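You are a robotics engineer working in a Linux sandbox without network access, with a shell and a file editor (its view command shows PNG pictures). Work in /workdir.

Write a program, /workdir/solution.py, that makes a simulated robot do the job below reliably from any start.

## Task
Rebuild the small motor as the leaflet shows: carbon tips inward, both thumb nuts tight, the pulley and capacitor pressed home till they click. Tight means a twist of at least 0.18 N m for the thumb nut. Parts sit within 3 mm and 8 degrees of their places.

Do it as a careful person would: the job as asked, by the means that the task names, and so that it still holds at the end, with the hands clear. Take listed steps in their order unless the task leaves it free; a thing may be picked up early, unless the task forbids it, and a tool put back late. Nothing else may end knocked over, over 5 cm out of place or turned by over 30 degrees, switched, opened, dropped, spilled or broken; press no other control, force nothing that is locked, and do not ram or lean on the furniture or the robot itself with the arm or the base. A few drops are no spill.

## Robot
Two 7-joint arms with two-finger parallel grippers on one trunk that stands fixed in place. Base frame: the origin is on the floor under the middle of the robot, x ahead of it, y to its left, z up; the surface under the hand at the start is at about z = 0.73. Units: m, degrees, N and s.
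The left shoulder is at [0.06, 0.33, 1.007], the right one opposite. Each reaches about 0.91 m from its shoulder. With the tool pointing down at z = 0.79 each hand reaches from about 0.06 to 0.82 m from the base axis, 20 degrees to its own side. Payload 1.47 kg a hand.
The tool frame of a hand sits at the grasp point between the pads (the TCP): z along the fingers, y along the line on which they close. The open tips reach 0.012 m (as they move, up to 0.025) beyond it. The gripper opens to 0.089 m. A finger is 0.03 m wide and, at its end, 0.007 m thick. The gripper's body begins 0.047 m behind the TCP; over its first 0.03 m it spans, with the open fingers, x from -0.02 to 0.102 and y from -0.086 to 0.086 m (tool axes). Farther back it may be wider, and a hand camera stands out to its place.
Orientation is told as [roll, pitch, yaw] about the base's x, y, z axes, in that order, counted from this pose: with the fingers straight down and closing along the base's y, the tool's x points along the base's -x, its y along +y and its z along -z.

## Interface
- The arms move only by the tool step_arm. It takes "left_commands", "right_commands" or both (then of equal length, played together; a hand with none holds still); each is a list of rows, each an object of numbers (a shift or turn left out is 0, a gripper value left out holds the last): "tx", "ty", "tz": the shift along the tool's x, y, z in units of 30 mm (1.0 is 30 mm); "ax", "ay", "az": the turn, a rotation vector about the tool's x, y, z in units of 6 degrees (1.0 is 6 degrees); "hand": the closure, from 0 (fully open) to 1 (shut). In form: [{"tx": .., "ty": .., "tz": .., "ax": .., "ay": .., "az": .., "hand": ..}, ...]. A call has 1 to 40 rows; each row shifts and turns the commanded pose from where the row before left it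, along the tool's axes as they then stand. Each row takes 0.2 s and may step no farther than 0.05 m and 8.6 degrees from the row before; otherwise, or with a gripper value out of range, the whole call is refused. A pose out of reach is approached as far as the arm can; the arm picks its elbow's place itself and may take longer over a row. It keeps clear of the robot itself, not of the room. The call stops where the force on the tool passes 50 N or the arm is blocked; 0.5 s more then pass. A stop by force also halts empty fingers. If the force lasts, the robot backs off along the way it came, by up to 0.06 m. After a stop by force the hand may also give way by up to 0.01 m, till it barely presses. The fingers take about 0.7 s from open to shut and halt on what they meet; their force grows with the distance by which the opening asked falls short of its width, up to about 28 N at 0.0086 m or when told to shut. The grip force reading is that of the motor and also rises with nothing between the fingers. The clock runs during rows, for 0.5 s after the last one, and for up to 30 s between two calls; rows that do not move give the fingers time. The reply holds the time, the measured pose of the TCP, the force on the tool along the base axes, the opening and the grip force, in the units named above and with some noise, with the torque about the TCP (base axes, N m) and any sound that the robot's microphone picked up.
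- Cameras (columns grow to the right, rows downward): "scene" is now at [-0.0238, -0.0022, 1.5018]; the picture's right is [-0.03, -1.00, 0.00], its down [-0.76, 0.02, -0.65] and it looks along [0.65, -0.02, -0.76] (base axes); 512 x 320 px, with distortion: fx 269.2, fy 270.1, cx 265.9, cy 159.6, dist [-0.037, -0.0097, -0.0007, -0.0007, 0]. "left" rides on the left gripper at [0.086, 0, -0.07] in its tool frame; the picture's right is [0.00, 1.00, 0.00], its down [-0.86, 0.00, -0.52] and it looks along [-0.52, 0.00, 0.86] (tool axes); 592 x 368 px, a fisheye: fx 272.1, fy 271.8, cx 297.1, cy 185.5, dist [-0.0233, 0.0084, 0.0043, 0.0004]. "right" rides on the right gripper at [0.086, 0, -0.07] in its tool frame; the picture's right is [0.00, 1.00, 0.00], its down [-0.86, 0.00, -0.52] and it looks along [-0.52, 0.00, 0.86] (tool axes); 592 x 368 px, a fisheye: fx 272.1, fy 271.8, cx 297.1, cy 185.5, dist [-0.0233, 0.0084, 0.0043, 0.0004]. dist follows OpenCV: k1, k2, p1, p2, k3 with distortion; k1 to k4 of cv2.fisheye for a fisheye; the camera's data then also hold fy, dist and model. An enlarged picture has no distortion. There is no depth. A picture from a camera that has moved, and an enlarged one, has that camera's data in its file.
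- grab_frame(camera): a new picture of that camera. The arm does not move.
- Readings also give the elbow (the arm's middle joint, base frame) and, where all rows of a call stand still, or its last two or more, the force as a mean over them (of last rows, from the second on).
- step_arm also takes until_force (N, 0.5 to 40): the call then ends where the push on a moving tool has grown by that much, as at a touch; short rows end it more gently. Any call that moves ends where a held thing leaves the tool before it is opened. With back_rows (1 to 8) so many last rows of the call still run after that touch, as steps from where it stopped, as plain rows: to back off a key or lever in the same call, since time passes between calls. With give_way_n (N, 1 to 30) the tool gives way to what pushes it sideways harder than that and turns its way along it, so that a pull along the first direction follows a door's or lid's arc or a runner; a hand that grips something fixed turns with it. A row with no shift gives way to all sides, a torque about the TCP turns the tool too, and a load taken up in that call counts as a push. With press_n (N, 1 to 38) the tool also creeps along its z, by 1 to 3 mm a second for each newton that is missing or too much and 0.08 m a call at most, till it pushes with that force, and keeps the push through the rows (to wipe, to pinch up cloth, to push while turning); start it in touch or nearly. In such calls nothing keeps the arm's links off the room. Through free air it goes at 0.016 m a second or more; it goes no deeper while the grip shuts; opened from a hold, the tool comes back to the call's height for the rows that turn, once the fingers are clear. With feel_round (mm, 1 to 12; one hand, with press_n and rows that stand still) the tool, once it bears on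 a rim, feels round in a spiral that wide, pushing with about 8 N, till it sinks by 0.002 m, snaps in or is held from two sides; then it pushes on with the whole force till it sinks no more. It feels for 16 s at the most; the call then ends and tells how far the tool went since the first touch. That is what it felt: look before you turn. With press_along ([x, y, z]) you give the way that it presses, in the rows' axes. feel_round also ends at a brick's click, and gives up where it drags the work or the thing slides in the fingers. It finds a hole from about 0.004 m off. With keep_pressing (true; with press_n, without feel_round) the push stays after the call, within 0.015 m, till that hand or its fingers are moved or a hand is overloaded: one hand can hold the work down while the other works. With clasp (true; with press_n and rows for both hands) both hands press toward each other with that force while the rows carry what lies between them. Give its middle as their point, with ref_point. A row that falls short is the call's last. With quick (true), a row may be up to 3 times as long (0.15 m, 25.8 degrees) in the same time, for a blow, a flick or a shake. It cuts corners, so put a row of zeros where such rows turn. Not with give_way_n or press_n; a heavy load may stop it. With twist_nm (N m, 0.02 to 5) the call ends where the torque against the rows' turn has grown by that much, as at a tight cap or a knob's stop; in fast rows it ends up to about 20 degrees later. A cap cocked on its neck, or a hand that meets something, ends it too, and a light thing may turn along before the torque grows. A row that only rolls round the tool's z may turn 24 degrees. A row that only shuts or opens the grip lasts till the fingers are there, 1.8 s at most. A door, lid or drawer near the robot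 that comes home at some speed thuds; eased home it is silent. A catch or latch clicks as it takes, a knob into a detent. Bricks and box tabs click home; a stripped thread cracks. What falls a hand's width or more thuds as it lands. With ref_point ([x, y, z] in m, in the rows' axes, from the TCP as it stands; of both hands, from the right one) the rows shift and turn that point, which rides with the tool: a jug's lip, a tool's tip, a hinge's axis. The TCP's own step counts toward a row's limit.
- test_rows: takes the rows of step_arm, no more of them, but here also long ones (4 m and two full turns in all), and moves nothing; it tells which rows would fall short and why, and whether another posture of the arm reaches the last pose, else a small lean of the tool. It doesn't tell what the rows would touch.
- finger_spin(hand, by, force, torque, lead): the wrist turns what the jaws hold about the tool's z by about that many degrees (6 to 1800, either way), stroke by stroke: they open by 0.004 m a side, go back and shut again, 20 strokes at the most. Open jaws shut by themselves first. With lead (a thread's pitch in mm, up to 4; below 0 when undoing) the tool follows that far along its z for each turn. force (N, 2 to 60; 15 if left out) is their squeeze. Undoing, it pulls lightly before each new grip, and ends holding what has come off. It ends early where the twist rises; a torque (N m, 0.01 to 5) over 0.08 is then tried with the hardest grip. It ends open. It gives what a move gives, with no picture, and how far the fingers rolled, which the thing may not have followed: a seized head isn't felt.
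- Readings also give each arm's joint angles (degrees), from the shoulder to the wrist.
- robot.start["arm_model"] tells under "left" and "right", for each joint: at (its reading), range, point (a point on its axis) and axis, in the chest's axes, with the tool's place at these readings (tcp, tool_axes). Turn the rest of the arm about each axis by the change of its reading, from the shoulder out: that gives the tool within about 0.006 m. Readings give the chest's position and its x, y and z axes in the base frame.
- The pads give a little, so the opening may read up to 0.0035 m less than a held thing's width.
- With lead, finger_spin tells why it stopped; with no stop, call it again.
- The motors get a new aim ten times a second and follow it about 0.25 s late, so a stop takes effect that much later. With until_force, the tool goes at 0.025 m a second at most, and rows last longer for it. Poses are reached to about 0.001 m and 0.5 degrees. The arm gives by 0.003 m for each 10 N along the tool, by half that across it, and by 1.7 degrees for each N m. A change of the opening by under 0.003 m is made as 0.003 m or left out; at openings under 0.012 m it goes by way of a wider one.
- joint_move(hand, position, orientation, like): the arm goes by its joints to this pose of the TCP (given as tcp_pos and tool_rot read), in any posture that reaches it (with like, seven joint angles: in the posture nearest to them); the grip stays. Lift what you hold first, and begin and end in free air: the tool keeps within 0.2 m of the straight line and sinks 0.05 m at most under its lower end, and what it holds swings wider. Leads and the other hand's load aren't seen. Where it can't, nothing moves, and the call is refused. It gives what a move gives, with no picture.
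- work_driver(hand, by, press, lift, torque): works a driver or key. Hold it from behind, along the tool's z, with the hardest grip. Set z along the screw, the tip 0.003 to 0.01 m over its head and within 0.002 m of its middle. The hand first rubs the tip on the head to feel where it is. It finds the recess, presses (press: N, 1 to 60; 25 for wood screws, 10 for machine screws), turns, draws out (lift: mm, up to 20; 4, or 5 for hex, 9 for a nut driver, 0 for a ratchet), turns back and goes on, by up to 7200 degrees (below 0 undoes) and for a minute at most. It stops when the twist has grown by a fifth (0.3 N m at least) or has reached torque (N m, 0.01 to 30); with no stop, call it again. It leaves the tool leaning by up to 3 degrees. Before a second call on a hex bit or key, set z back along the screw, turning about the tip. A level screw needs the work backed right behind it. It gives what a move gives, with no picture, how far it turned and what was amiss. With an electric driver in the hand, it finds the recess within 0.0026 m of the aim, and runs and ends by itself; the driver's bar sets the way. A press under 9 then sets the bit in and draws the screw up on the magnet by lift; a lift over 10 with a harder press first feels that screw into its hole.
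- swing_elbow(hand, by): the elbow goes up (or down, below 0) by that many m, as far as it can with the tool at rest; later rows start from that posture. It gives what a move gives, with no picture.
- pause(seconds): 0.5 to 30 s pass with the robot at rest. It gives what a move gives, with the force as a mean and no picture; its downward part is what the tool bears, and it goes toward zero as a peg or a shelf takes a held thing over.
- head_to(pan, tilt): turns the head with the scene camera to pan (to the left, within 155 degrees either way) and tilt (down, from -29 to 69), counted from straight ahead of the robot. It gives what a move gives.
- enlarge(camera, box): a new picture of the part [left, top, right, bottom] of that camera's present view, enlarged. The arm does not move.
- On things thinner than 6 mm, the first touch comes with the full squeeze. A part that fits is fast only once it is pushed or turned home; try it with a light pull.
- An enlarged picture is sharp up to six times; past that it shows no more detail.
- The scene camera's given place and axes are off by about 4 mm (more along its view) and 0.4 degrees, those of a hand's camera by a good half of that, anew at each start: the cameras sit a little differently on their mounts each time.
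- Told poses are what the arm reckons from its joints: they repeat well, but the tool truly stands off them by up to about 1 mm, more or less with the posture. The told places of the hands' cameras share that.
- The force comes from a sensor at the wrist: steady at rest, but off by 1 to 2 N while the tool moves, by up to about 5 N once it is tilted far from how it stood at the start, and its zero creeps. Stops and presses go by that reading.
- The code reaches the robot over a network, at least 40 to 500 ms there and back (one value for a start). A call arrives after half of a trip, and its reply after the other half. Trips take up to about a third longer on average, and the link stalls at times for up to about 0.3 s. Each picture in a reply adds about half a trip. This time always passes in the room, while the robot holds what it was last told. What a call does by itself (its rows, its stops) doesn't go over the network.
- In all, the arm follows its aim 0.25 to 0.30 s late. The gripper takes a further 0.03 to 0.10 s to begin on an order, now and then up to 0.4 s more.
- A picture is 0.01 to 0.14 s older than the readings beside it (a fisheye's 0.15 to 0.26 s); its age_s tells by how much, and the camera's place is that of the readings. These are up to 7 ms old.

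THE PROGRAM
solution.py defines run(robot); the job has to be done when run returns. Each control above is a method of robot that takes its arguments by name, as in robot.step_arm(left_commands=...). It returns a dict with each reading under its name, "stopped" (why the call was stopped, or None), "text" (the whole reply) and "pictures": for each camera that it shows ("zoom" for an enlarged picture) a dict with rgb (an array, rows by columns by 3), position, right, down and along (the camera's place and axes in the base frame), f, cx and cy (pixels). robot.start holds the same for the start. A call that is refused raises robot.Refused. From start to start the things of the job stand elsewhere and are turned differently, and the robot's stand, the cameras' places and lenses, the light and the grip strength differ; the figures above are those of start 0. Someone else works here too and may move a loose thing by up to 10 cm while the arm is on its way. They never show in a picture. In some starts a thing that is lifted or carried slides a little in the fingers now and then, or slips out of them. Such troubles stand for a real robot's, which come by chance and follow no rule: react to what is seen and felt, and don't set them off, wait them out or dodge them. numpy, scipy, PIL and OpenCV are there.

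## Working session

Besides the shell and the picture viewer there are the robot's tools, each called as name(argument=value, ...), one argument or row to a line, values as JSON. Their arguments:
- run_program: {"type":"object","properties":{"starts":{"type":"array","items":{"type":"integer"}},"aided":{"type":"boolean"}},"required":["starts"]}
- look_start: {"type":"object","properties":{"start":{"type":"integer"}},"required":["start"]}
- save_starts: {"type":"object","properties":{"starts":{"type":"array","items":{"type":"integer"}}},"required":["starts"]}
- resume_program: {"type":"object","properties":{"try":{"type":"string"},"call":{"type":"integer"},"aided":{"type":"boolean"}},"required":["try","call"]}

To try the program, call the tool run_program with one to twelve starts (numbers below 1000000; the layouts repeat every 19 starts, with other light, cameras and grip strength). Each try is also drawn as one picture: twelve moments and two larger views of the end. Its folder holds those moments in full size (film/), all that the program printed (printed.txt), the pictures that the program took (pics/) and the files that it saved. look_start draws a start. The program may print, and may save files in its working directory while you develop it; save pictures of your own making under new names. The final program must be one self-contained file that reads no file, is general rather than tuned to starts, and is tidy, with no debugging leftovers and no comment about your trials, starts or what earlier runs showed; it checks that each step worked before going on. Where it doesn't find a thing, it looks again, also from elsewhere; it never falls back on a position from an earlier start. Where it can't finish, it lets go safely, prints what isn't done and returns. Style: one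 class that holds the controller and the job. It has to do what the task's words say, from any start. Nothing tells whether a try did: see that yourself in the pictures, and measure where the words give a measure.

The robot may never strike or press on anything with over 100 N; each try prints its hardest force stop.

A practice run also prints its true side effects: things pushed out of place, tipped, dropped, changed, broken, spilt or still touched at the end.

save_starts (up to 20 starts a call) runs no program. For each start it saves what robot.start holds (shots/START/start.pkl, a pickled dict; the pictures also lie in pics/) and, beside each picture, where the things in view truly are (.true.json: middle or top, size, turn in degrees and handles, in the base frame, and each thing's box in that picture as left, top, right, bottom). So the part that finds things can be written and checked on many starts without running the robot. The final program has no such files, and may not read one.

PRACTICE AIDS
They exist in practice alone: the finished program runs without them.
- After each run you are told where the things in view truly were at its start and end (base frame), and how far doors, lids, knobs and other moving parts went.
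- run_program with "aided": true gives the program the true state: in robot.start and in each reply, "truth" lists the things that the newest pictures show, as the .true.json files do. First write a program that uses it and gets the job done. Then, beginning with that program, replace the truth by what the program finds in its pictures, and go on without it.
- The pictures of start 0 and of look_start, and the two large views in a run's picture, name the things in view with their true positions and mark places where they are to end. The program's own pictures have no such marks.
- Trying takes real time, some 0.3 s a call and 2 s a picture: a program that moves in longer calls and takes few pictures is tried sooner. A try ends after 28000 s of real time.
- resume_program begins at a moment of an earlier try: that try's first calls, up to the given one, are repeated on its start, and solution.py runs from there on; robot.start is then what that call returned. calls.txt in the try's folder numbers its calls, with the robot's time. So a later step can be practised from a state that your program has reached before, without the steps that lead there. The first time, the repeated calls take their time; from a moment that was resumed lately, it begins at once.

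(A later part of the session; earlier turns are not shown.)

```bash
cd /workdir && ls && wc -l dev/*.py
```

```text
dev
dev_ctx4
pics
runs
shots
solution.py
start0
    78 dev/a_geom.py
   166 dev/b_shapes.py
   215 dev/c_vision.py
   156 dev/d_parts.py
    31 dev/dims.py
    67 dev/dims2.py
    33 dev/ds.py
    24 dev/dv.py
   298 dev/e_find.py
   269 dev/f_plan.py
   763 dev/g_job.py
    58 dev/lib0.py
    10 dev/mk.py
    54 dev/models_p.py
    12 dev/mont.py
    32 dev/off.py
    21 dev/rect.py
    18 dev/show.py
    13 dev/tr.py
    15 dev/tru.py
    10 dev/tt.py
   126 dev/z_dev.py
  2469 total
```

```bash
cd /workdir && cat dev/f_plan.py
```

```text
# ---------------------------------------------------------------- the gripper and what it must clear

WIDEST = 88.9
CAMERA = pose((86, 0, -70), np.array([[0, -0.856, -0.517], [1, 0, 0], [0, -0.517, 0.856]]))
MARGINS = (1.5, 4, 9, 45)   # by how much the layers of a height map are widened


def fingertip(width):
    """How far the tips reach beyond the TCP at this opening."""
    return np.sqrt(55 ** 2 - (width / 2 - 9) ** 2) - 29.9


def gripper_boxes(width):
    """Boxes (x0, x1, y0, y1, z0, z1) round the fingers, their links, the body, the camera and the wrist."""
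    y, tip = width / 2, fingertip(width)
    finger = [(-16, 16, y, y + 7, tip - 40, tip), (-10, 10, y, y + 13, tip - 40, tip - 8),
              (-14, 14, y + 2, y + 17.5, tip - 52, tip - 38), (-8, 8, y + 8, y + 33, tip - 68, tip - 48),
              (-9, 9, y + 24, min(y + 57, 93), -76, tip - 56), (-14, 14, min(14, y + 4), max(26, y + 17), -76, tip - 44)]
    body = [(-23, 29, -53, 53, -70, -46), (-30, 34, -53, 53, -95, -70), (-39, 39, -53, 53, -160, -95),
            (-58, -33, -18, 18, -122, -82), (74, 109, -15, 15, -101, -64), (30, 55, -7, 7, -128, -101), (55, 90, -7, 7, -118, -87),
            (-52, 52, -52, 52, -280, -160)]
    return np.array(finger + [(x0, x1, -y1, -y0, z0, z1) for x0, x1, y0, y1, z0, z1 in finger] + body)


@functools.cache
def gripper_points(width):
    """Points on those faces of the gripper that can look downward."""
    boxes, points = gripper_boxes(width), []
    for box in boxes:
        step = 4.5 if box[5] > 0 else 8 if box[5] > -100 else 15
        axes = [np.linspace(a, b, int((b - a) / step + 0.99) + 1) for a, b in box.reshape(3, 2)]
        grid = np.array(list(itertools.product(*axes)))
        points.append(grid[(grid[:, 2] == box[5]) | (grid[:, 0] == box[0]) | (grid[:, 0] == box[1])])
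    points = np.vstack(points)
    return points[box_depth(boxes, points) < 0.1].astype(np.float32)


def box_depth(boxes, points):
    """How deep each point lies in the boxes."""
    return np.minimum(points[:, None] - boxes[:, 0::2], boxes[:, 1::2] - points[:, None]).min(2).max(1)


def finger_planes(tool, width):
    boxes = gripper_boxes(width - 1.6)[:13]
    return planes_at(tool, np.array([prism_planes(rectangle(*box[:4]), *box[4:]) for box in boxes]))


def height_map(things, middle, half, floor=TABLE, margins=MARGINS, cell=1.0):
    """The heights of the things, seen from above round the middle, in one layer for each margin."""
    size = int(2 * half / cell)
    origin = np.asarray(middle[:2]) - half
    heights = np.full((size, size), floor, np.float32)
    for thing in things:
        for planes, corners in zip(planes_at(thing.T, thing.shape.planes), thing.shape.corners):
            spread = (carry(thing.T, corners)[:, :2] - origin) / cell
            (i0, j0), (i1, j1) = (np.clip(bound, 0, size).astype(int) for bound in (spread.min(0), spread.max(0) + 1))
            xs, ys = origin[0] + cell * (np.arange(i0, i1) + 0.5), origin[1] + cell * (np.arange(j0, j1) + 0.5)
            rising = np.where(np.abs(planes[:, 2]) < 1e-4, 1e-4, planes[:, 2])
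            bounds = (planes[:, 3] - xs[:, None, None] * planes[:, 0] - ys[:, None] * planes[:, 1]) / rising
            top, bottom = bounds[..., rising > 0].min(2), bounds[..., rising < 0].max(2)
            heights[i0:i1, j0:j1] = np.maximum(heights[i0:i1, j0:j1], np.where(top > bottom, top, floor))
    layers = []
    for margin in margins:
        offsets = cell * np.arange(-int(margin / cell), int(margin / cell) + 1)
        round_off = np.hypot(offsets[:, None], offsets) <= (margin if margin < 20 else np.inf)
        layers.append(cv2.dilate(heights, round_off.astype(np.uint8)).ravel())
    return SimpleNamespace(origin=origin.astype(np.float32), size=size, cell=cell, layers=np.array(layers))


def height_at(ground, x, y, layers=0):
    i, j = (np.clip((u - start) / ground.cell, 0, ground.size - 1).astype(np.int32) for u, start in zip((x, y), ground.origin))
    return np.take(ground.layers[layers], i * ground.size + j, -1)


def sunk(ground, tools, points, layers=0):
    """How far the tool would have to rise, at each of these poses, for its points to clear the ground."""
    depths = []
    for some in np.array_split(np.asarray(tools, np.float32), len(tools) // 100 + 1):
        x, y, z = some[:, :3, :3].transpose(1, 0, 2) @ points.T.astype(np.float32) + some[:, :3, 3].T[..., None]
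        depths.append((height_at(ground, x, y, layers) - z).max(-1))
    return np.concatenate(depths, -1)


# ---------------------------------------------------------------- the arm's reach

LONGEST = 645               # from the shoulder to the wrist joint


def posture(shoulder, tools):
    """For tool poses: the wrist joint's place, its distance from the shoulder, and the roll of the last joint."""
    along = tools[..., :3, 2]
    flange = tools[..., :3, 3] - 247 * along
    outward = unit((flange - shoulder) * (1, 1, 0))
    ahead = unit(np.cross(np.cross(outward, Z), along))
    wrist = flange - 76 * ahead
    roll = np.arctan2(np.sum(np.cross(tools[..., :3, 0], ahead) * along, -1), np.sum(ahead * tools[..., :3, 0], -1))
    return wrist, norm(wrist - shoulder), np.degrees(roll)


def tool_at(shoulder, position, along, roll):
    """The tool pose with this place, direction of the fingers and roll of the last joint."""
    outward = unit((position - 247 * along - shoulder) * (1, 1, 0))
    x = turn(along, -roll) @ unit(np.cross(np.cross(outward, Z), along))
    return pose(position, np.c_[x, np.cross(along, x), along])


def strain(shoulder, tools, rise=0.0):
    """How awkward these poses are for the arm, which must also get this much higher; infinite if out of reach."""
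    wrist, stretch, roll = posture(shoulder, tools)
    stretch = np.maximum(stretch, norm(wrist + rise * Z - shoulder))
    cost = np.maximum(stretch - 590, 0) / 25 + np.maximum(300 - stretch, 0) / 25 + 0.8 * (roll / 150) ** 2
    return np.where((stretch < LONGEST) & (stretch > 220) & (np.abs(roll) < 158), cost, np.inf)


def within_reach(shoulder, tool):
    """The tool pose, drawn in towards the shoulder as far as need be."""
    inward = unit((shoulder - tool[:3, 3]) * (1, 1, 0))
    for _ in range(6):
        tool = shifted(tool, inward * max(posture(shoulder, tool)[1] - LONGEST, 0))
    return tool


def between(start, end, stride, swing=7.5):
    """Poses along the straight way from start to end, at most stride mm and swing degrees apart."""
    step = difference(end, start)
    count = int(max(norm(step[:3]) / stride, np.degrees(norm(step[3:])) / swing) + 0.999) or 1
    return [nudged(start, step * (k + 1) / count) for k in range(count)]


def rows_through(poses, opening):
    """The rows of step_arm that lead from the first pose through the others."""
    steps = [inverse(a) @ b for a, b in itertools.pairwise(poses)]
    numbers = [(*step[:3, 3] / 30, *rotvec(step[:3, :3]) / 6, np.clip(1 - opening / WIDEST, 0, 1)) for step in steps]
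    return [dict(zip(("tx", "ty", "tz", "ax", "ay", "az", "hand"), map(float, row))) for row in numbers]


# ---------------------------------------------------------------- grasps

def grip(closing, width, low, high, cost=0.0):
    """Two opposite faces, width apart; low and high are corners of the flat or line midway between them."""
    axes = [np.linspace(a, b, int(abs(b - a) / 1.5) + 1) for a, b in zip(low, high)]
    return SimpleNamespace(closing=np.array(closing, float), width=width, cost=cost, points=np.array(list(itertools.product(*axes))))


GRIPS = {
    "bearing": [grip(Y, 30, (0, 0, 0.5), (0, 0, 8.5))],
    "plate": [grip(X, 22, (0, s * 24, 0), (0, s * 45, 5)) for s in (1, -1)]
             + [grip(Y, 22, (s * 24, 0, 0), (s * 49, 0, 5), 1.5) for s in (1, -1)],
    "holder": [grip(X, 12, (0, -11.5, 0.5), (0, 11.5, 14.5)), grip(Y, 30.2, (-3.5, 3.1, 7), (3.5, 3.1, 12), 1.0),
               grip(Z, 16.5, (-5, -11, 8.25), (5, -5, 8.25), 1.0)],
    "sleeve": [grip(Y, 14, (0, 0, 1), (0, 0, 29))],
    "stator": [grip(Y, 58, (-23, 0, 11), (23, 0, 35)), grip(Z, 24, (30, -8, 23), (46, 8, 23), 4.0)],
    "rotor": [grip(Y, 10, (0, 0, 94), (0, 0, 140)), grip(Y, 39, (0, 0, 51), (0, 0, 75))],
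    "fan": [grip(Y, 54, (0, 0, 0), (0, 0, 10))],
    "bracket": [grip(Y, 44, (-12, 0, 0), (12, 0, 8))] + [grip(turn(Z, a) @ X, 39.8, (0, 0, 8), (0, 0, 13), 1.0) for a in range(0, 180, 30)],
    "washer": [grip(Y, 20, (0, 0, 0), (0, 0, 2))],
    "nut": [grip(Y, 25.6, (0, 0, 6), (0, 0, 15.5))],
    "capacitor": [grip(Y, 24, (0, 0, 1), (0, 0, 38.5))],
    "pulley": [grip(Y, 30, (0, 0, 5.5), (0, 0, 20))],
}
# After how many degrees about its axis a part is as good as before, and the height of those that are alike both ways up.
PERIODS = {"plate": 180, "holder": 360, "stator": 180, "bracket": 180}
REVERSIBLE = {"bearing": 9, "sleeve": 30, "stator": 46, "washer": 2}
REGRASP = 5.0               # the cost of setting a part down to take it anew


def twins(kind, T, step=15):
    """All poses in which the part is the same as at T; of a round one, the first has its y level."""
    if kind not in PERIODS and norm(T[:2, 2]) > 0.05:
        level = unit(np.cross(Z, T[:3, 2]))
        T = pose(T[:3, 3], np.c_[np.cross(level, T[:3, 2]), level, T[:3, 2]])
    ways = [T] + ([T @ pose(REVERSIBLE[kind] * Z, turn(Y, 180))] if kind in REVERSIBLE else [])
    return np.array([way @ pose(R=turn(Z, a)) for way in ways for a in range(0, 360, PERIODS.get(kind, step))])


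@functools.cache
def grasps(kind):
    """All sound ways to hold the part: the tool's pose in the part's frame, the opening, and a cost."""
    found, skin = [], thinned(SHAPES[kind].skin, 600)
    for faces in GRIPS[kind]:
        tip, boxes = fingertip(faces.width), gripper_boxes(faces.width + 1.2)[[0, 2, 6, 8, 12]]
        middle, extent = faces.points.mean(0), norm(np.ptp(faces.points, axis=0))
        first = -Z if abs(faces.closing[2]) < 0.5 else X
        leans = range(-90, 91, 15) if kind in REVERSIBLE else range(-180, 180, 15)
        for side, lean in itertools.product((1, -1) if kind in PERIODS else (1,), leans):
            along = turn(faces.closing, lean) @ first
            R = np.c_[np.cross(side * faces.closing, along), side * faces.closing, along]
            flat = (faces.points - middle) @ R
            offsets = (0, -10, 10) if lean % 90 == 0 or kind in PERIODS else (0, -6, 6, -9.5, 9.5, -13, 13)
            for offset, bite in itertools.product(offsets, (1.3, 2.4, 3.5, 4.5, 6, 7.5, 10, 14, 20, 28)):
                x, behind = flat[:, 0] + offset, flat[:, 2].min() + bite - flat[:, 2]
                inward = np.minimum(15.5 - np.abs(x), np.minimum(behind - 1, 38 - behind))
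                held = inward > 0
                if inward.max() < (0.2 if kind == "washer" else 2.4) or bite > np.ptp(flat[:, 2]) + 5:
                    continue
                span = norm(np.ptp(flat[held], axis=0))
                T = pose(middle + R @ (-offset, 0, flat[:, 2].min() + bite - tip), R)
                if span < min(0.3 * extent, 6) or box_depth(boxes, carry(inverse(T), skin)).max() > 0:
                    continue
                weak = 3 * max(0, 1 - inward.max() / 6) + 2 * max(0, 2.4 - inward.max()) + 2.5 * max(0, 1 - span / min(extent, 22))
                cost = faces.cost + weak + 0.03 * abs(offset)
                found.append(SimpleNamespace(T=T, width=faces.width, cost=cost, pivot=faces.points[held].mean(0)))
    return found


def rate_poses(tools, width, slack, ground, own, drop=0.0):
    """Costs of tool poses for taking or leaving a part, and how far above its place the part must be let go."""
    lean, roll = np.degrees(np.arcsin(np.clip(tools[:, 2, :2], -1, 1))).T
    cost = 0.7 * (lean / 45) ** 2 + 0.6 * np.maximum(-lean / 45, 0) + (roll / 20) ** 2
    cost[(tools[:, 2, 2] > -0.2) | (np.abs(roll) > 42)] = np.inf
    lift, live = np.zeros(len(tools)), np.isfinite(cost)
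    tips = np.array([(x, y * width / 2, fingertip(width)) for x in (-16, 16) for y in (-1, 1)], np.float32)
    live[live] = sunk(ground, tools[live], tips) < drop - 0.6
    opened = gripper_points(round(width + 2 * slack))
    live[live] = sunk(own, tools[live], opened) < 0
    depths = np.maximum(*(sunk(ground, tools[live], points, slice(0, 3)) for points in (opened, gripper_points(round(width)))))
    lift[live] = np.maximum(depths[0] + 0.6, 0)
    tight = np.clip(depths[1:] - lift[live], 0, 3) / 3
    cost[live] += np.where(lift[live] <= drop, 0.3 * lift[live] + 1.6 * tight[0] + 0.5 * tight[1], np.inf)
    return np.where(live, cost, np.inf), lift


def rate_grasps(kind, T, holds, things, shoulders, slacks, drop, rise, misses):
    """For each hand and each way to hold the part, the best tool pose with the part at T among the things.

    The open pads pass the part by the first of the slacks that will do; poses like the misses cost more."""
    shape, alike = SHAPES[kind], twins(kind, T)
    middle = carry(T, shape.middle)
    ground = height_map(things, middle, 330)
    own = height_map([SimpleNamespace(shape=shape, T=T)], middle, shape.radius + 8, 0.0, (1.5,))
    tools = alike @ np.array([hold.T for hold in holds])[:, None]
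    widths = np.array([hold.width for hold in holds])[:, None]
    strains = {}
    for name, shoulder in shoulders.items():
        x, y, z = np.moveaxis(posture(shoulder, tools)[0], -1, 0)
        strains[name] = np.where(height_at(ground, x, y, 3) < z - 60, strain(shoulder, tools, rise), np.inf)
    near = np.isfinite(np.min(list(strains.values()), 0))
    costs, (lifts, openings) = np.full(near.shape, np.inf), np.zeros((2, *near.shape))
    for width, (rank, slack) in itertools.product(np.unique(widths), enumerate(slacks)):
        chosen = near & (widths == width) & np.isinf(costs)
        costs[chosen], lifts[chosen] = rate_poses(tools[chosen], width, slack, ground, own, drop)
        costs[chosen] += 0.7 * rank
        openings[chosen] = min(width + 2 * slack, WIDEST)
    for miss in misses:
        costs += 2.0 * (np.abs(tools[..., :3, 1] @ miss[:3, 1]) > 0.9) * (tools[..., :3, 2] @ miss[:3, 2] > 0.95)
    totals = {name: costs + strains[name] for name in shoulders}
    return [SimpleNamespace(cost=total[i, k], tool=tools[i, k], part=alike[k], lift=lifts[i, k], hold=holds[i], hand=name,
                            opening=openings[i, k], final=False)
            for name, total in totals.items() for i, k in enumerate(total.argmin(1))]


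def best_pair(takes, leaves):
    """The cost, taking and leaving of the best pair with the same hand and hold."""
    return min(((a.cost + b.cost + a.hold.cost, a, b) for a, b in zip(takes, leaves)), key=lambda pair: pair[0])


def detours(stops, leaves):
    """For each hand and hold, the best leaving at one of the stops, with all that is then still to do in its cost."""
    costs = np.array([[option.cost for option in stop] for stop in stops])
    holding, onward = np.array([leave.hold.cost for leave in leaves]), np.array([leave.cost for leave in leaves])
    for _ in range(3):
        totals = costs + (costs + holding + onward).min(1)[:, None] + REGRASP
        onward = np.minimum(onward, totals.min(0))
    return [SimpleNamespace(**{**vars(stops[k][i]), "cost": totals[k, i]}) for i, k in enumerate(totals.argmin(0))]


def spins_true(hold):
    """Whether a nut in this hold turns about the tool's axis, with the fingertips clear of the bearing beside it."""
    return hold.T[2, 2] < -0.99 and norm(hold.T[:2, 3] + 20 * hold.T[:2, 2]) < 3 and hold.T[2, 3] - fingertip(hold.width) > 8.5
```

```bash
cd /workdir && sed -n 1,400p dev/g_job.py
```

```text
# ---------------------------------------------------------------- the job

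SAFE = TABLE + 172          # the hand and its load travel above this height
ELBOW_UP = [-43, -21, 0, 131, 0, 70, 0]
SHAFT_TOP = 142.0
PROBES = ((0, 0), (1.4, 0), (-1.4, 0), (0, 1.2), (0, -1.2), (2.7, 0), (-2.7, 0), (0, 0))   # where to try a part that balks
SETBACKS = (RuntimeError, ValueError, IndexError, cv2.error)
MOST_SETBACKS = 9           # in one step


def step(kind, at, gates, drop=0.0, yaw=0, entered=2.5, fastening=None):
    """A part's place on the base, and the heights at which it may meet something on its way down.

    It may fall by drop, and it has found its way once it is less than entered above its seat."""
    return SimpleNamespace(kind=kind, local=pose(at, turn(Z, yaw)), gates=[gate - at[2] for gate in gates], drop=drop,
                           entered=entered, fastening=fastening)


LEAFLET = [
    step("bearing", (0, 0, 0), (4,), 3.2),
    step("plate", (0, 0, 16), (STUD_TOP,), 3),
    step("holder", (0, 30.3, 21), (25,), yaw=180, entered=2.0),
    step("holder", (0, -30.3, 21), (25,), entered=2.0),
    *(step("sleeve", (*stud, 21), (STUD_TOP,), 6, entered=4) for stud in STUDS),
    step("stator", (0, 0, 40), (STUD_TOP - 11,), 3),
    step("rotor", (0, 0, 1), (25, 16, 9)),
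    *(step("sleeve", (*stud, 75), (STUD_TOP,), 6, entered=4) for stud in STUDS),
    step("fan", (0, 0, 90.3), (SHAFT_TOP,), 3, entered=4),
    step("bracket", (0, 0, 105), (STUD_TOP,), 3),
    *(step("washer", (*stud, 113), (STUD_TOP,), 5) for stud in STUDS),
    step("bearing", (0, 0, 113), (SHAFT_TOP, 118), 4),
    *(step("nut", (*stud, 115), (STUD_TOP,), entered=7.8, fastening="thread") for stud in STUDS),
    step("capacitor", (*CLIP, 0), (9,), entered=12, fastening="click"),
    step("pulley", (0, 0, 125.5), (SHAFT_TOP,), entered=9, fastening="click"),
]
KINDS = [place.kind for place in LEAFLET]


def thing(kind, T, score=1.0):
    return SimpleNamespace(kind=kind, shape=SHAPES[kind], T=T, score=score, information=belief(8, 15), detours=None)


def middle_of(item):
    return carry(item.T, item.shape.middle)


def solids_of(things):
    return np.concatenate([np.zeros((0, 18, 4))] + [planes_at(item.T, item.shape.planes) for item in things])


class MotorBuilder:
    """Finds the parts with the cameras and puts the motor together; a RuntimeError stands for a setback."""

    def __init__(self, robot):
        self.robot = robot
        self.lenses = {name: {key: value for key, value in picture.items() if key != "rgb"}
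                       for name, picture in robot.start["pictures"].items()}
        chest = 1000 * np.array(robot.start["chest position"])
        self.arms = {name: SimpleNamespace(name=name, side=side, shoulder=chest + (60, 330 * side, 0), mount=np.eye(4),
                                           opening=WIDEST, load=None, parked=False)
                     for name, side in (("left", 1), ("right", -1))}
        self.read(robot.start)
        for arm in self.arms.values():
            arm.aim = arm.tool
        self.head_mount = np.eye(4)
        self.fixtures, self.loose, self.built = {}, [], []
        self.prepared, self.clicked = False, False
        self.setbacks, self.misses, self.doubts = 0, [], []

    @property
    def base(self):
        return self.fixtures["base"]

    def things(self, but=None):
        return [item for item in (*self.fixtures.values(), *self.loose, *self.built) if item is not but]

    # ------------------------------------------------------------ moving

    def read(self, reply):
        for name, arm in self.arms.items():
            if name + "_tcp_pos" in reply:
                R = Rotation.from_euler("xyz", reply[name + "_tool_rot"], degrees=True).as_matrix() @ FINGERS_DOWN
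                arm.tool = pose(1000 * np.array(reply[name + "_tcp_pos"]), R)
                arm.force, arm.torque = np.array(reply[name + "_force"]), np.array(reply[name + "_torque"])
                arm.width, arm.joints = 1000 * reply[name + "_grip_width"], reply[name + "_joint angles"]

    def call(self, control, **arguments):
        try:
            reply = getattr(self.robot, control)(**arguments)
        except self.robot.Refused as refusal:
            raise RuntimeError(f"{control} was refused: {refusal}") from refusal
        self.read(reply)
        self.clicked |= "snap" in reply["text"]
        return reply

    def drive(self, arm, poses, **options):
        """Take the tool through the poses, one a row; gives the last reply."""
        arm.parked = False
        for first in range(0, len(poses), 40):
            some = poses[first:first + 40]
            reply = self.call("step_arm", **{arm.name + "_commands": rows_through([arm.aim] + some, arm.opening)}, **options)
            if reply["stopped"] or "out of reach" in reply["text"]:
                arm.aim = arm.tool
                break
            arm.aim = some[-1]
        return reply

    def glide(self, arm, goal, stride=40, still=0):
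        """Go straight to the goal, through free air."""
        self.follow(arm, between(arm.aim, goal, stride), still)

    def follow(self, arm, poses, still):
        """Pass through the poses in free air; after still rows, learn from where the tool comes to rest."""
        if self.drive(arm, poses + poses[-1:] * still)["stopped"] or arm.aim is arm.tool:
            raise RuntimeError(f"the {arm.name} hand does not get where it should")
        if still:
            arm.aim = nudged(arm.aim, 0.6 * difference(arm.tool, arm.aim))

    def settle_at(self, arm, goal, tolerance=0.4):
        """Go to the goal, and correct for where the tool truly comes to rest."""
        for _ in range(3):
            self.glide(arm, goal, 15, still=1)
            if norm(difference(arm.tool, goal)[:3] * (1, 1, 0.5)) < tolerance:
                break

    def grip(self, arm, opening):
        arm.opening = float(np.clip(opening, 0, WIDEST))
        self.drive(arm, [arm.aim])

    def raised(self, arm, tools):
        """These poses, each as much higher as the hand, its load and the wrist need to travel safely."""
        skyline = height_map(self.things(), (600, 0), 800, SAFE, (15, 60), 5.0)
        points = gripper_points(round(arm.opening))
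        if arm.load:
            points = np.vstack([points, carry(arm.load.grip, arm.load.shape.skin)])
        x, y, z = posture(arm.shoulder, tools)[0].T
        rises = np.maximum(sunk(skyline, tools, points), height_at(skyline, x, y, 1) + 50 - z)
        return [shifted(tool, max(rise, 0) * Z) for tool, rise in zip(tools, rises)]

    def travel(self, arm, goal, still=2):
        """Go to the goal, once the other hand is out of the way and this arm is not twisted."""
        for other in self.arms.values():
            if not other.parked and (other is not arm or (abs(arm.joints[2]) > 55 and not arm.load)):
                self.park(other)
        self.cross(arm, goal, still)

    def cross(self, arm, goal, still):
        """Go straight up, across above everything, and straight down to the goal."""
        start = arm.aim
        if norm(difference(goal, start)[:2]) < 3 and norm(difference(goal, start)[3:]) < 0.05:
            return self.glide(arm, goal, still=still)
        first, last = (posture(arm.shoulder, tool)[2] for tool in (start, goal))
        first += 360 * round((arm.side * arm.joints[6] - first) / 360)
        count = int(max(norm(goal[:3, 3] - start[:3, 3]) / 40, (abs(last - first) + angle_between(start[:3, 2], goal[:3, 2])) / 7)) + 1
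        blends = [(1 - s) * start + s * goal for s in np.linspace(0, 1, count + 1)]
        way = [tool_at(arm.shoulder, T[:3, 3], unit(T[:3, 2]), roll) for T, roll in zip(blends, np.linspace(first, last, count + 1))]
        way = self.raised(arm, np.array(way))
        heights = np.array([T[2, 3] for T in way])
        arch = np.minimum(np.maximum.accumulate(heights), np.maximum.accumulate(heights[::-1])[::-1])
        way = [shifted(T, rise * Z) for T, rise in zip(way, arch - heights)]
        poses = [start]
        for corner in (*way, goal):
            for T in between(poses[-1], corner, 45, 8.3):
                poses += between(poses[-1], within_reach(arm.shoulder, T), 48, 8.4)
        self.follow(arm, poses[1:], still)

    def park(self, arm):
        """Bring the hand to its own side, out of the other's way and out of the head's view, with the elbow up."""
        goal = tool_at(arm.shoulder, np.array([330.0, 580 * arm.side, 1010]), -Z, 0)
        self.cross(arm, goal, still=0)
        if abs(arm.joints[2]) > 20 or abs(arm.joints[4]) > 40:
            angles = Rotation.from_matrix(goal[:3, :3] @ FINGERS_DOWN).as_euler("xyz", degrees=True)
            self.call("joint_move", hand=arm.name, position=(goal[:3, 3] / 1000).tolist(), orientation=angles.tolist(), like=ELBOW_UP)
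            arm.aim = goal
        arm.parked = True

    # ------------------------------------------------------------ looking

    def zoom(self, camera, box, mount):
        return read_view(self.call("enlarge", camera=camera, box=[int(side) for side in box])["pictures"]["zoom"], mount)

    def look(self, arm, points):
        """A sharp view of these points from the hand's camera."""
        pixels = np.array([raw_pixel(self.lenses[arm.name], arm.tool @ CAMERA, point) for point in points])
        pixels = np.clip(pixels, 0, (592, 368))
        size = min(max(np.ptp(pixels, axis=0).max() + 16, 100), 368)
        corner = np.clip((pixels.min(0) + pixels.max(0) - size) / 2, 0, (592 - size, 368 - size))
        view = self.zoom(arm.name, [*corner, *(corner + size)], arm.mount)
        view.fingers = finger_planes(arm.tool, arm.width)
        return view

    def close_up(self, arm, item, margin):
        points = carry(item.T, thinned(item.shape.skin, 80))
        return self.look(arm, points + margin * unit(points - middle_of(item)))

    def seeing(self, view, item, *more):
        """The view, aware of what stands between the camera and this thing."""
        near = [other for other in (*self.things(item), *more) if other is not item and "board" not in other.kind
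                and norm(middle_of(other) - middle_of(item)) < other.shape.radius + item.shape.radius + 100]
        return SimpleNamespace(**{**vars(view), "blockers": np.concatenate([view.fingers, solids_of(near)])})

    def viewpoint(self, arm, point, yaw, lean, aside=0.0):
        """A safe pose from which the camera faces the point, or looks past it; the yaw counts from the arm's direction."""
        R = tool_frame(np.degrees(np.arctan2(*(point - arm.shoulder)[1::-1])) + 180 + yaw, lean)
        camera = pose(R=R) @ CAMERA
        tool = pose(point - camera[:3, 3] + aside * R[:, 1], R)
        rise = self.raised(arm, tool[None])[0][2, 3] - tool[2, 3]
        tool = shifted(tool, camera[:3, 2] * min(rise, 290) / camera[2, 2])
        return self.raised(arm, within_reach(arm.shoulder, tool)[None])[0]

    def slanting_viewpoint(self, arm, part, next_tool):
        """A pose from which the part shows well, on the slant, and otherwise than from the tool's next pose."""
        middle, points = middle_of(part), carry(part.T, thinned(part.shape.skin, 60))
        others = solids_of([item for item in self.things(part) if not same_place(part.shape, part.T, item.shape, item.T, Z)])
        yaw, next_eye = posture(arm.shoulder, next_tool)[2], carry(next_tool, CAMERA[:3, 3]) + 45 * Z

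        def drawbacks(choice):
            tool = self.viewpoint(arm, middle, choice[0], 31, choice[1])
            eye = carry(tool, CAMERA[:3, 3])
            crossing = max(0, -arm.side * tool[1, 3] - 150) / 50
            alike = max(0, 45 - angle_between(eye - middle, next_eye - middle)) / 12
            return (6 * hidden(points, eye, others, 1.0).mean() + abs(angle_between(eye - middle, Z) - 36) / 12 + crossing + alike
                    + abs(choice[0] - yaw) / 120 + min(strain(arm.shoulder, shifted(tool, (arm.shoulder - middle) / 500)), 20) / 2)

        yaws = np.clip(yaw, -60, 60) + np.array([0, -50, 50])
        turned, aside = sorted(itertools.product(yaws, (-210, 210)), key=drawbacks)[self.setbacks // 2 % 3]
        return self.viewpoint(arm, middle, turned, 31, aside)

    def find_fixtures(self):
        """Find the boards, the base and the leaflet from the head, turning it further if they don't show."""
        for pan, tilt in ((0, 52), (0, 42), (20, 52), (-20, 52), (0, 62)):
            self.call("head_to", pan=pan, tilt=tilt)
            view = self.zoom("scene", (0, 0, 512, 320), self.head_mount)
            found = find_fixtures(view, TABLE)
            if found and min(score for score, _ in found.values()) > 0.5:
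                self.fixtures = {name: thing(name, T) for name, (_, T) in found.items()}
                self.table, self.head = table_outline(view, TABLE), view
                return
        raise RuntimeError("the motor's base and the boards are not to be seen")

    def calibrate_hand(self, arm):
        """Learn how the hand's camera truly sits, and where the base is, from several views of the base."""
        base, sightings = self.base, []
        for yaw, lean in ((0, 31), (90, 20), (45, -5), (-45, 45), (-90, 10)):
            self.travel(arm, self.viewpoint(arm, carry(base.T, 40 * Z), yaw * arm.side, lean))
            view = self.look(arm, carry(base.T, base.shape.skin[::20] * (1.15 if sightings else 1.5)))
            view.blockers = view.fingers
            starts = match_templates(base.shape, view, middle_of(base), TABLE, 12 if sightings else 45,
                                     [turn(Z, a) @ base.T[:3, :3] for a in range(-6, 7, 2)], 1)
            fit = sharp_fit(base.shape, starts[0], view, belief(8, 1.5, 3), reaches=(5, 3, 2, 1.2, 0.7))
            if fit.support > 0.4:
                sightings.append(("base", view, fit))
                base.T = pose((*fit.T[:2, 3], base.T[2, 3]), aligning(fit.T[:3, 2], Z) @ fit.T[:3, :3])
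        if len(sightings) < 3:
            raise RuntimeError(f"the {arm.name} camera does not make out the base")
        arm.mount, poses = calibrate(sightings, {"base": (base.T, belief((10, 10, 0.7), 0.15, 3))})
        base.T = poses["base"]

    def survey(self):
        """Sharp views from the head that cover the table, with both hands out of the way."""
        for arm in self.arms.values():
            if not arm.parked:
                self.park(arm)
        corners = carry(self.base.T, list(itertools.product((-600, 600), (-235, 280), (0, 60))))
        pixels = np.array([raw_pixel(self.lenses["scene"], self.head.T, corner) for corner in corners])
        low, high = np.maximum(pixels.min(0), 0), np.minimum(pixels.max(0), (512, 320))
        size = np.array([176, 110])
        counts = np.ceil((high - low - 30) / (size - 30)).astype(int)
        corners = itertools.product(*(np.linspace(a, max(a, b), n) for a, b, n in zip(low, high - size, counts)))
        return [self.zoom("scene", (*corner, *(corner + size)), self.head_mount) for corner in corners]

    def calibrate_head(self, views):
        """Learn how the head's camera truly sits from the base, whose place the hands have measured, and the boards."""
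        found, sightings = find_fixtures(self.head, TABLE), []
        for name, view in itertools.product(("base", "left board", "right board"), views):
            T = found[name][1]
            if in_frame(view, project(view, T[:3, 3])[0], 50):
                sightings.append((name, view, sharp_fit(SHAPES[name], T, view, belief(15, 1.5, 3), reaches=(6, 4, 2.5, 1.5))))
        priors = {name: (self.fixtures[name].T, belief((30, 30, 0.3), 0.05, 5)) for name in ("left board", "right board")}
        self.head_mount, poses = calibrate([s for s in sightings if s[2].support > 0.3], {**priors, "base": (self.base.T, belief(0.4, 0.1))})
        for view in (*views, self.head):
            view.T = view.told @ self.head_mount
        self.table = table_outline(self.head, TABLE)
        self.fixtures["leaflet"].T = find_fixtures(self.head, TABLE)["leaflet"][1]
        for name in priors:
            self.fixtures[name].T = poses[name]

    def level_at(self, points):
        """The height of the table or the board under the points."""
        boards = [self.fixtures[name].T for name in ("left board", "right board")]
        over = [(np.abs(carry(inverse(T), points)[..., :2]) < (129, 139)).all(-1) for T in boards]
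        return np.select(over, [T[2, 3] for T in boards], TABLE)[()]

    def headroom(self, shape, T):
        """By how much the shape is clear of what it may lie on: the table, a board, a peg's shoulder or the motor."""
        points = carry(T, shape.skin)
        ground = self.level_at(points)
        for item in (*self.fixtures.values(), *self.built):
            for planes, corners in zip(planes_at(item.T, item.shape.planes), item.shape.corners):
                top = carry(item.T, corners)[:, 2].max()
                if top < points[:, 2].min() + 4.5:
                    under = depth_in(planes[None], at_height(points[:, :2], top - 0.7))[:, 0] > 0
                    ground = np.where(under, np.maximum(ground, top), ground)
        return np.min(points[:, 2] - ground)

    def find_parts(self, views, kinds, level_at, least=0.5):
        """Add to the loose parts those of these kinds that the views show; level_at gives the height of the ground."""
        eye, screens = views[0].T[:3, 3], solids_of([self.fixtures["leaflet"], *self.built])
        allowed = lambda point: (within(self.table, point) > 5 and not hidden(np.array([point]), eye, screens, 3)[0])
        found = [thing(kind, T, score) for kind in kinds for view in views for score, T in find_kind(SHAPES[kind], view, level_at, allowed)]
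        for part in found:
            part.score -= 0.1 * sum(kind == part.kind and norm(middle_of(part) - point) < 20 for kind, point in self.doubts)
        found, self.loose = [part for part in found if part.score > least] + self.loose, []
        for part in sorted(found, key=lambda part: -part.score):
            known = self.loose + self.built
            wanted = sum(other.kind == part.kind for other in known) < KINDS.count(part.kind)
            if wanted and not any(same_place(part.shape, part.T, other.shape, other.T, eye) for other in known):
                self.loose.append(part)

    def lacking(self, kind):
        """Whether a part of this kind is neither built in nor surely seen."""
        return sum(part.kind == kind and part.score > 0.68 for part in self.loose + self.built) < KINDS.count(kind)

    def nearer_arm(self, point):
        return min(self.arms.values(), key=lambda arm: norm(arm.shoulder - point))

    def search_motor(self, place):
        """Look from both sides for a part that has come to lie in its place, askew on it, or on the base."""
        part = thing(place.kind, self.base.T @ place.local)
        for arm in self.arms.values():
            self.travel(arm, self.slanting_viewpoint(arm, part, tool_at(arm.shoulder, middle_of(part), -Z, 0)))
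            view = self.seeing(self.register(arm), part)
            part.T = self.base.T @ place.local
            if not place.fastening and sits_at(part.shape, part.T, view):
                return self.enter(part, place.local)
            fit = locate(part.shape, view, middle_of(part) + 3 * Z, foot(part.shape, part.T) + 3, 15)
            if fit and fit.score > 0.85 and not any(item.kind == part.kind and norm(middle_of(item) - carry(fit.T, part.shape.middle)) < 12
                                                    for item in self.built):
                return self.loose.append(thing(place.kind, fit.T, fit.score))
            for level in {self.base.T[2, 3], part.T[2, 3]}:
                self.find_parts([view], [place.kind], lambda point: level, 0.8)
            if not self.lacking(place.kind):
                return

    def search_table(self, kind):
        """Look for a missing part all over the table, with the hands' cameras."""
        for aside, back in itertools.product((0, -260, -520, 260, 520), (-100, 130)):
            if not self.lacking(kind):
                return
            point = carry(self.base.T, (aside, back, 0))
            arm = self.nearer_arm(point)
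            self.travel(arm, self.viewpoint(arm, point, 0, 31))
            view = self.look(arm, point + at_height(circle_points(220, n=8), 0))
            view.blockers = view.fingers
            self.find_parts([view], [kind], self.level_at, 0.68)

    def note(self, part, fit, view, afresh=False):
        """Take a fit into what is known of a loose part: afresh, that is only about how high it lies."""
        shape, centre = part.shape, pose(part.shape.middle)
        if afresh:
            before, known = shifted(fit.T, (foot(shape, part.T) + 3 - foot(shape, fit.T)) * Z), belief((50, 50, 4), 30)
        else:
            before, known = part.T, loosened(part.information, np.linalg.inv(belief(0.5, 0.4)))
        T, part.information = merged(fit.T @ centre, trusted(shape, fit, view, 0.03 if afresh else 0.012), before @ centre, known)
        T = T @ inverse(centre)
        level = levelled(shape, T)
        gap, doubt = self.headroom(shape, level), np.linalg.inv(part.information)[:3, 2]
        if gap < 0 or (gap < 3.5 and level is not T):
            level = shifted(level, -gap * np.clip(doubt / doubt[2], -1.5, 1.5))
        part.T, part.score = level, fit.score

    def inspect(self, arm, part, next_tool):
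        """Look at a loose part on the slant, to see how it lies."""
        middle = middle_of(part)
        self.travel(arm, self.slanting_viewpoint(arm, part, next_tool))
        view = self.look(arm, middle + at_height(circle_points(part.shape.radius + 45, n=8), 0))
        fit = locate(part.shape, self.seeing(view, part), middle, foot(part.shape, part.T), 16)
        if not fit or fit.score < 0.75:
            self.doubts.append((part.kind, middle))
            raise RuntimeError(f"the {part.kind} is not where it was")
        self.note(part, fit, view, afresh=True)

    def sight(self, arm):
        """Measure how the held part sits in the fingers."""
        part = arm.load
        if not self.holds(arm):
            raise RuntimeError(f"the {part.kind} has slipped out of the fingers")
        part.T, pinch, centre = arm.tool @ part.grip, arm.tool @ part.pinch, pose(part.shape.middle)
        view = self.seeing(self.close_up(arm, part, 8), part)
        fit = fit_held(part.shape, part.T, view, pinch)
        if fit.support < 0.35:
            raise RuntimeError(f"the {part.kind} does not show in the fingers")
        seen, taken = (fit.T @ centre, trusted(part.shape, fit, view, 0.012)), arm.tool @ part.taken @ centre
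        known = belief_about(pinch, taken, (1.5, 0.5, 0.6), (0.7, 4, 0.7))
        if surprise(*seen, taken, known) > 3.5:
            known = belief_about(pinch, taken, (8, 0.5, 8), (1.5, 20, 1.5))
        part.T = merged(*seen, taken, known)[0] @ inverse(centre)
        part.grip = inverse(arm.tool) @ part.T

    def register(self, arm):
```

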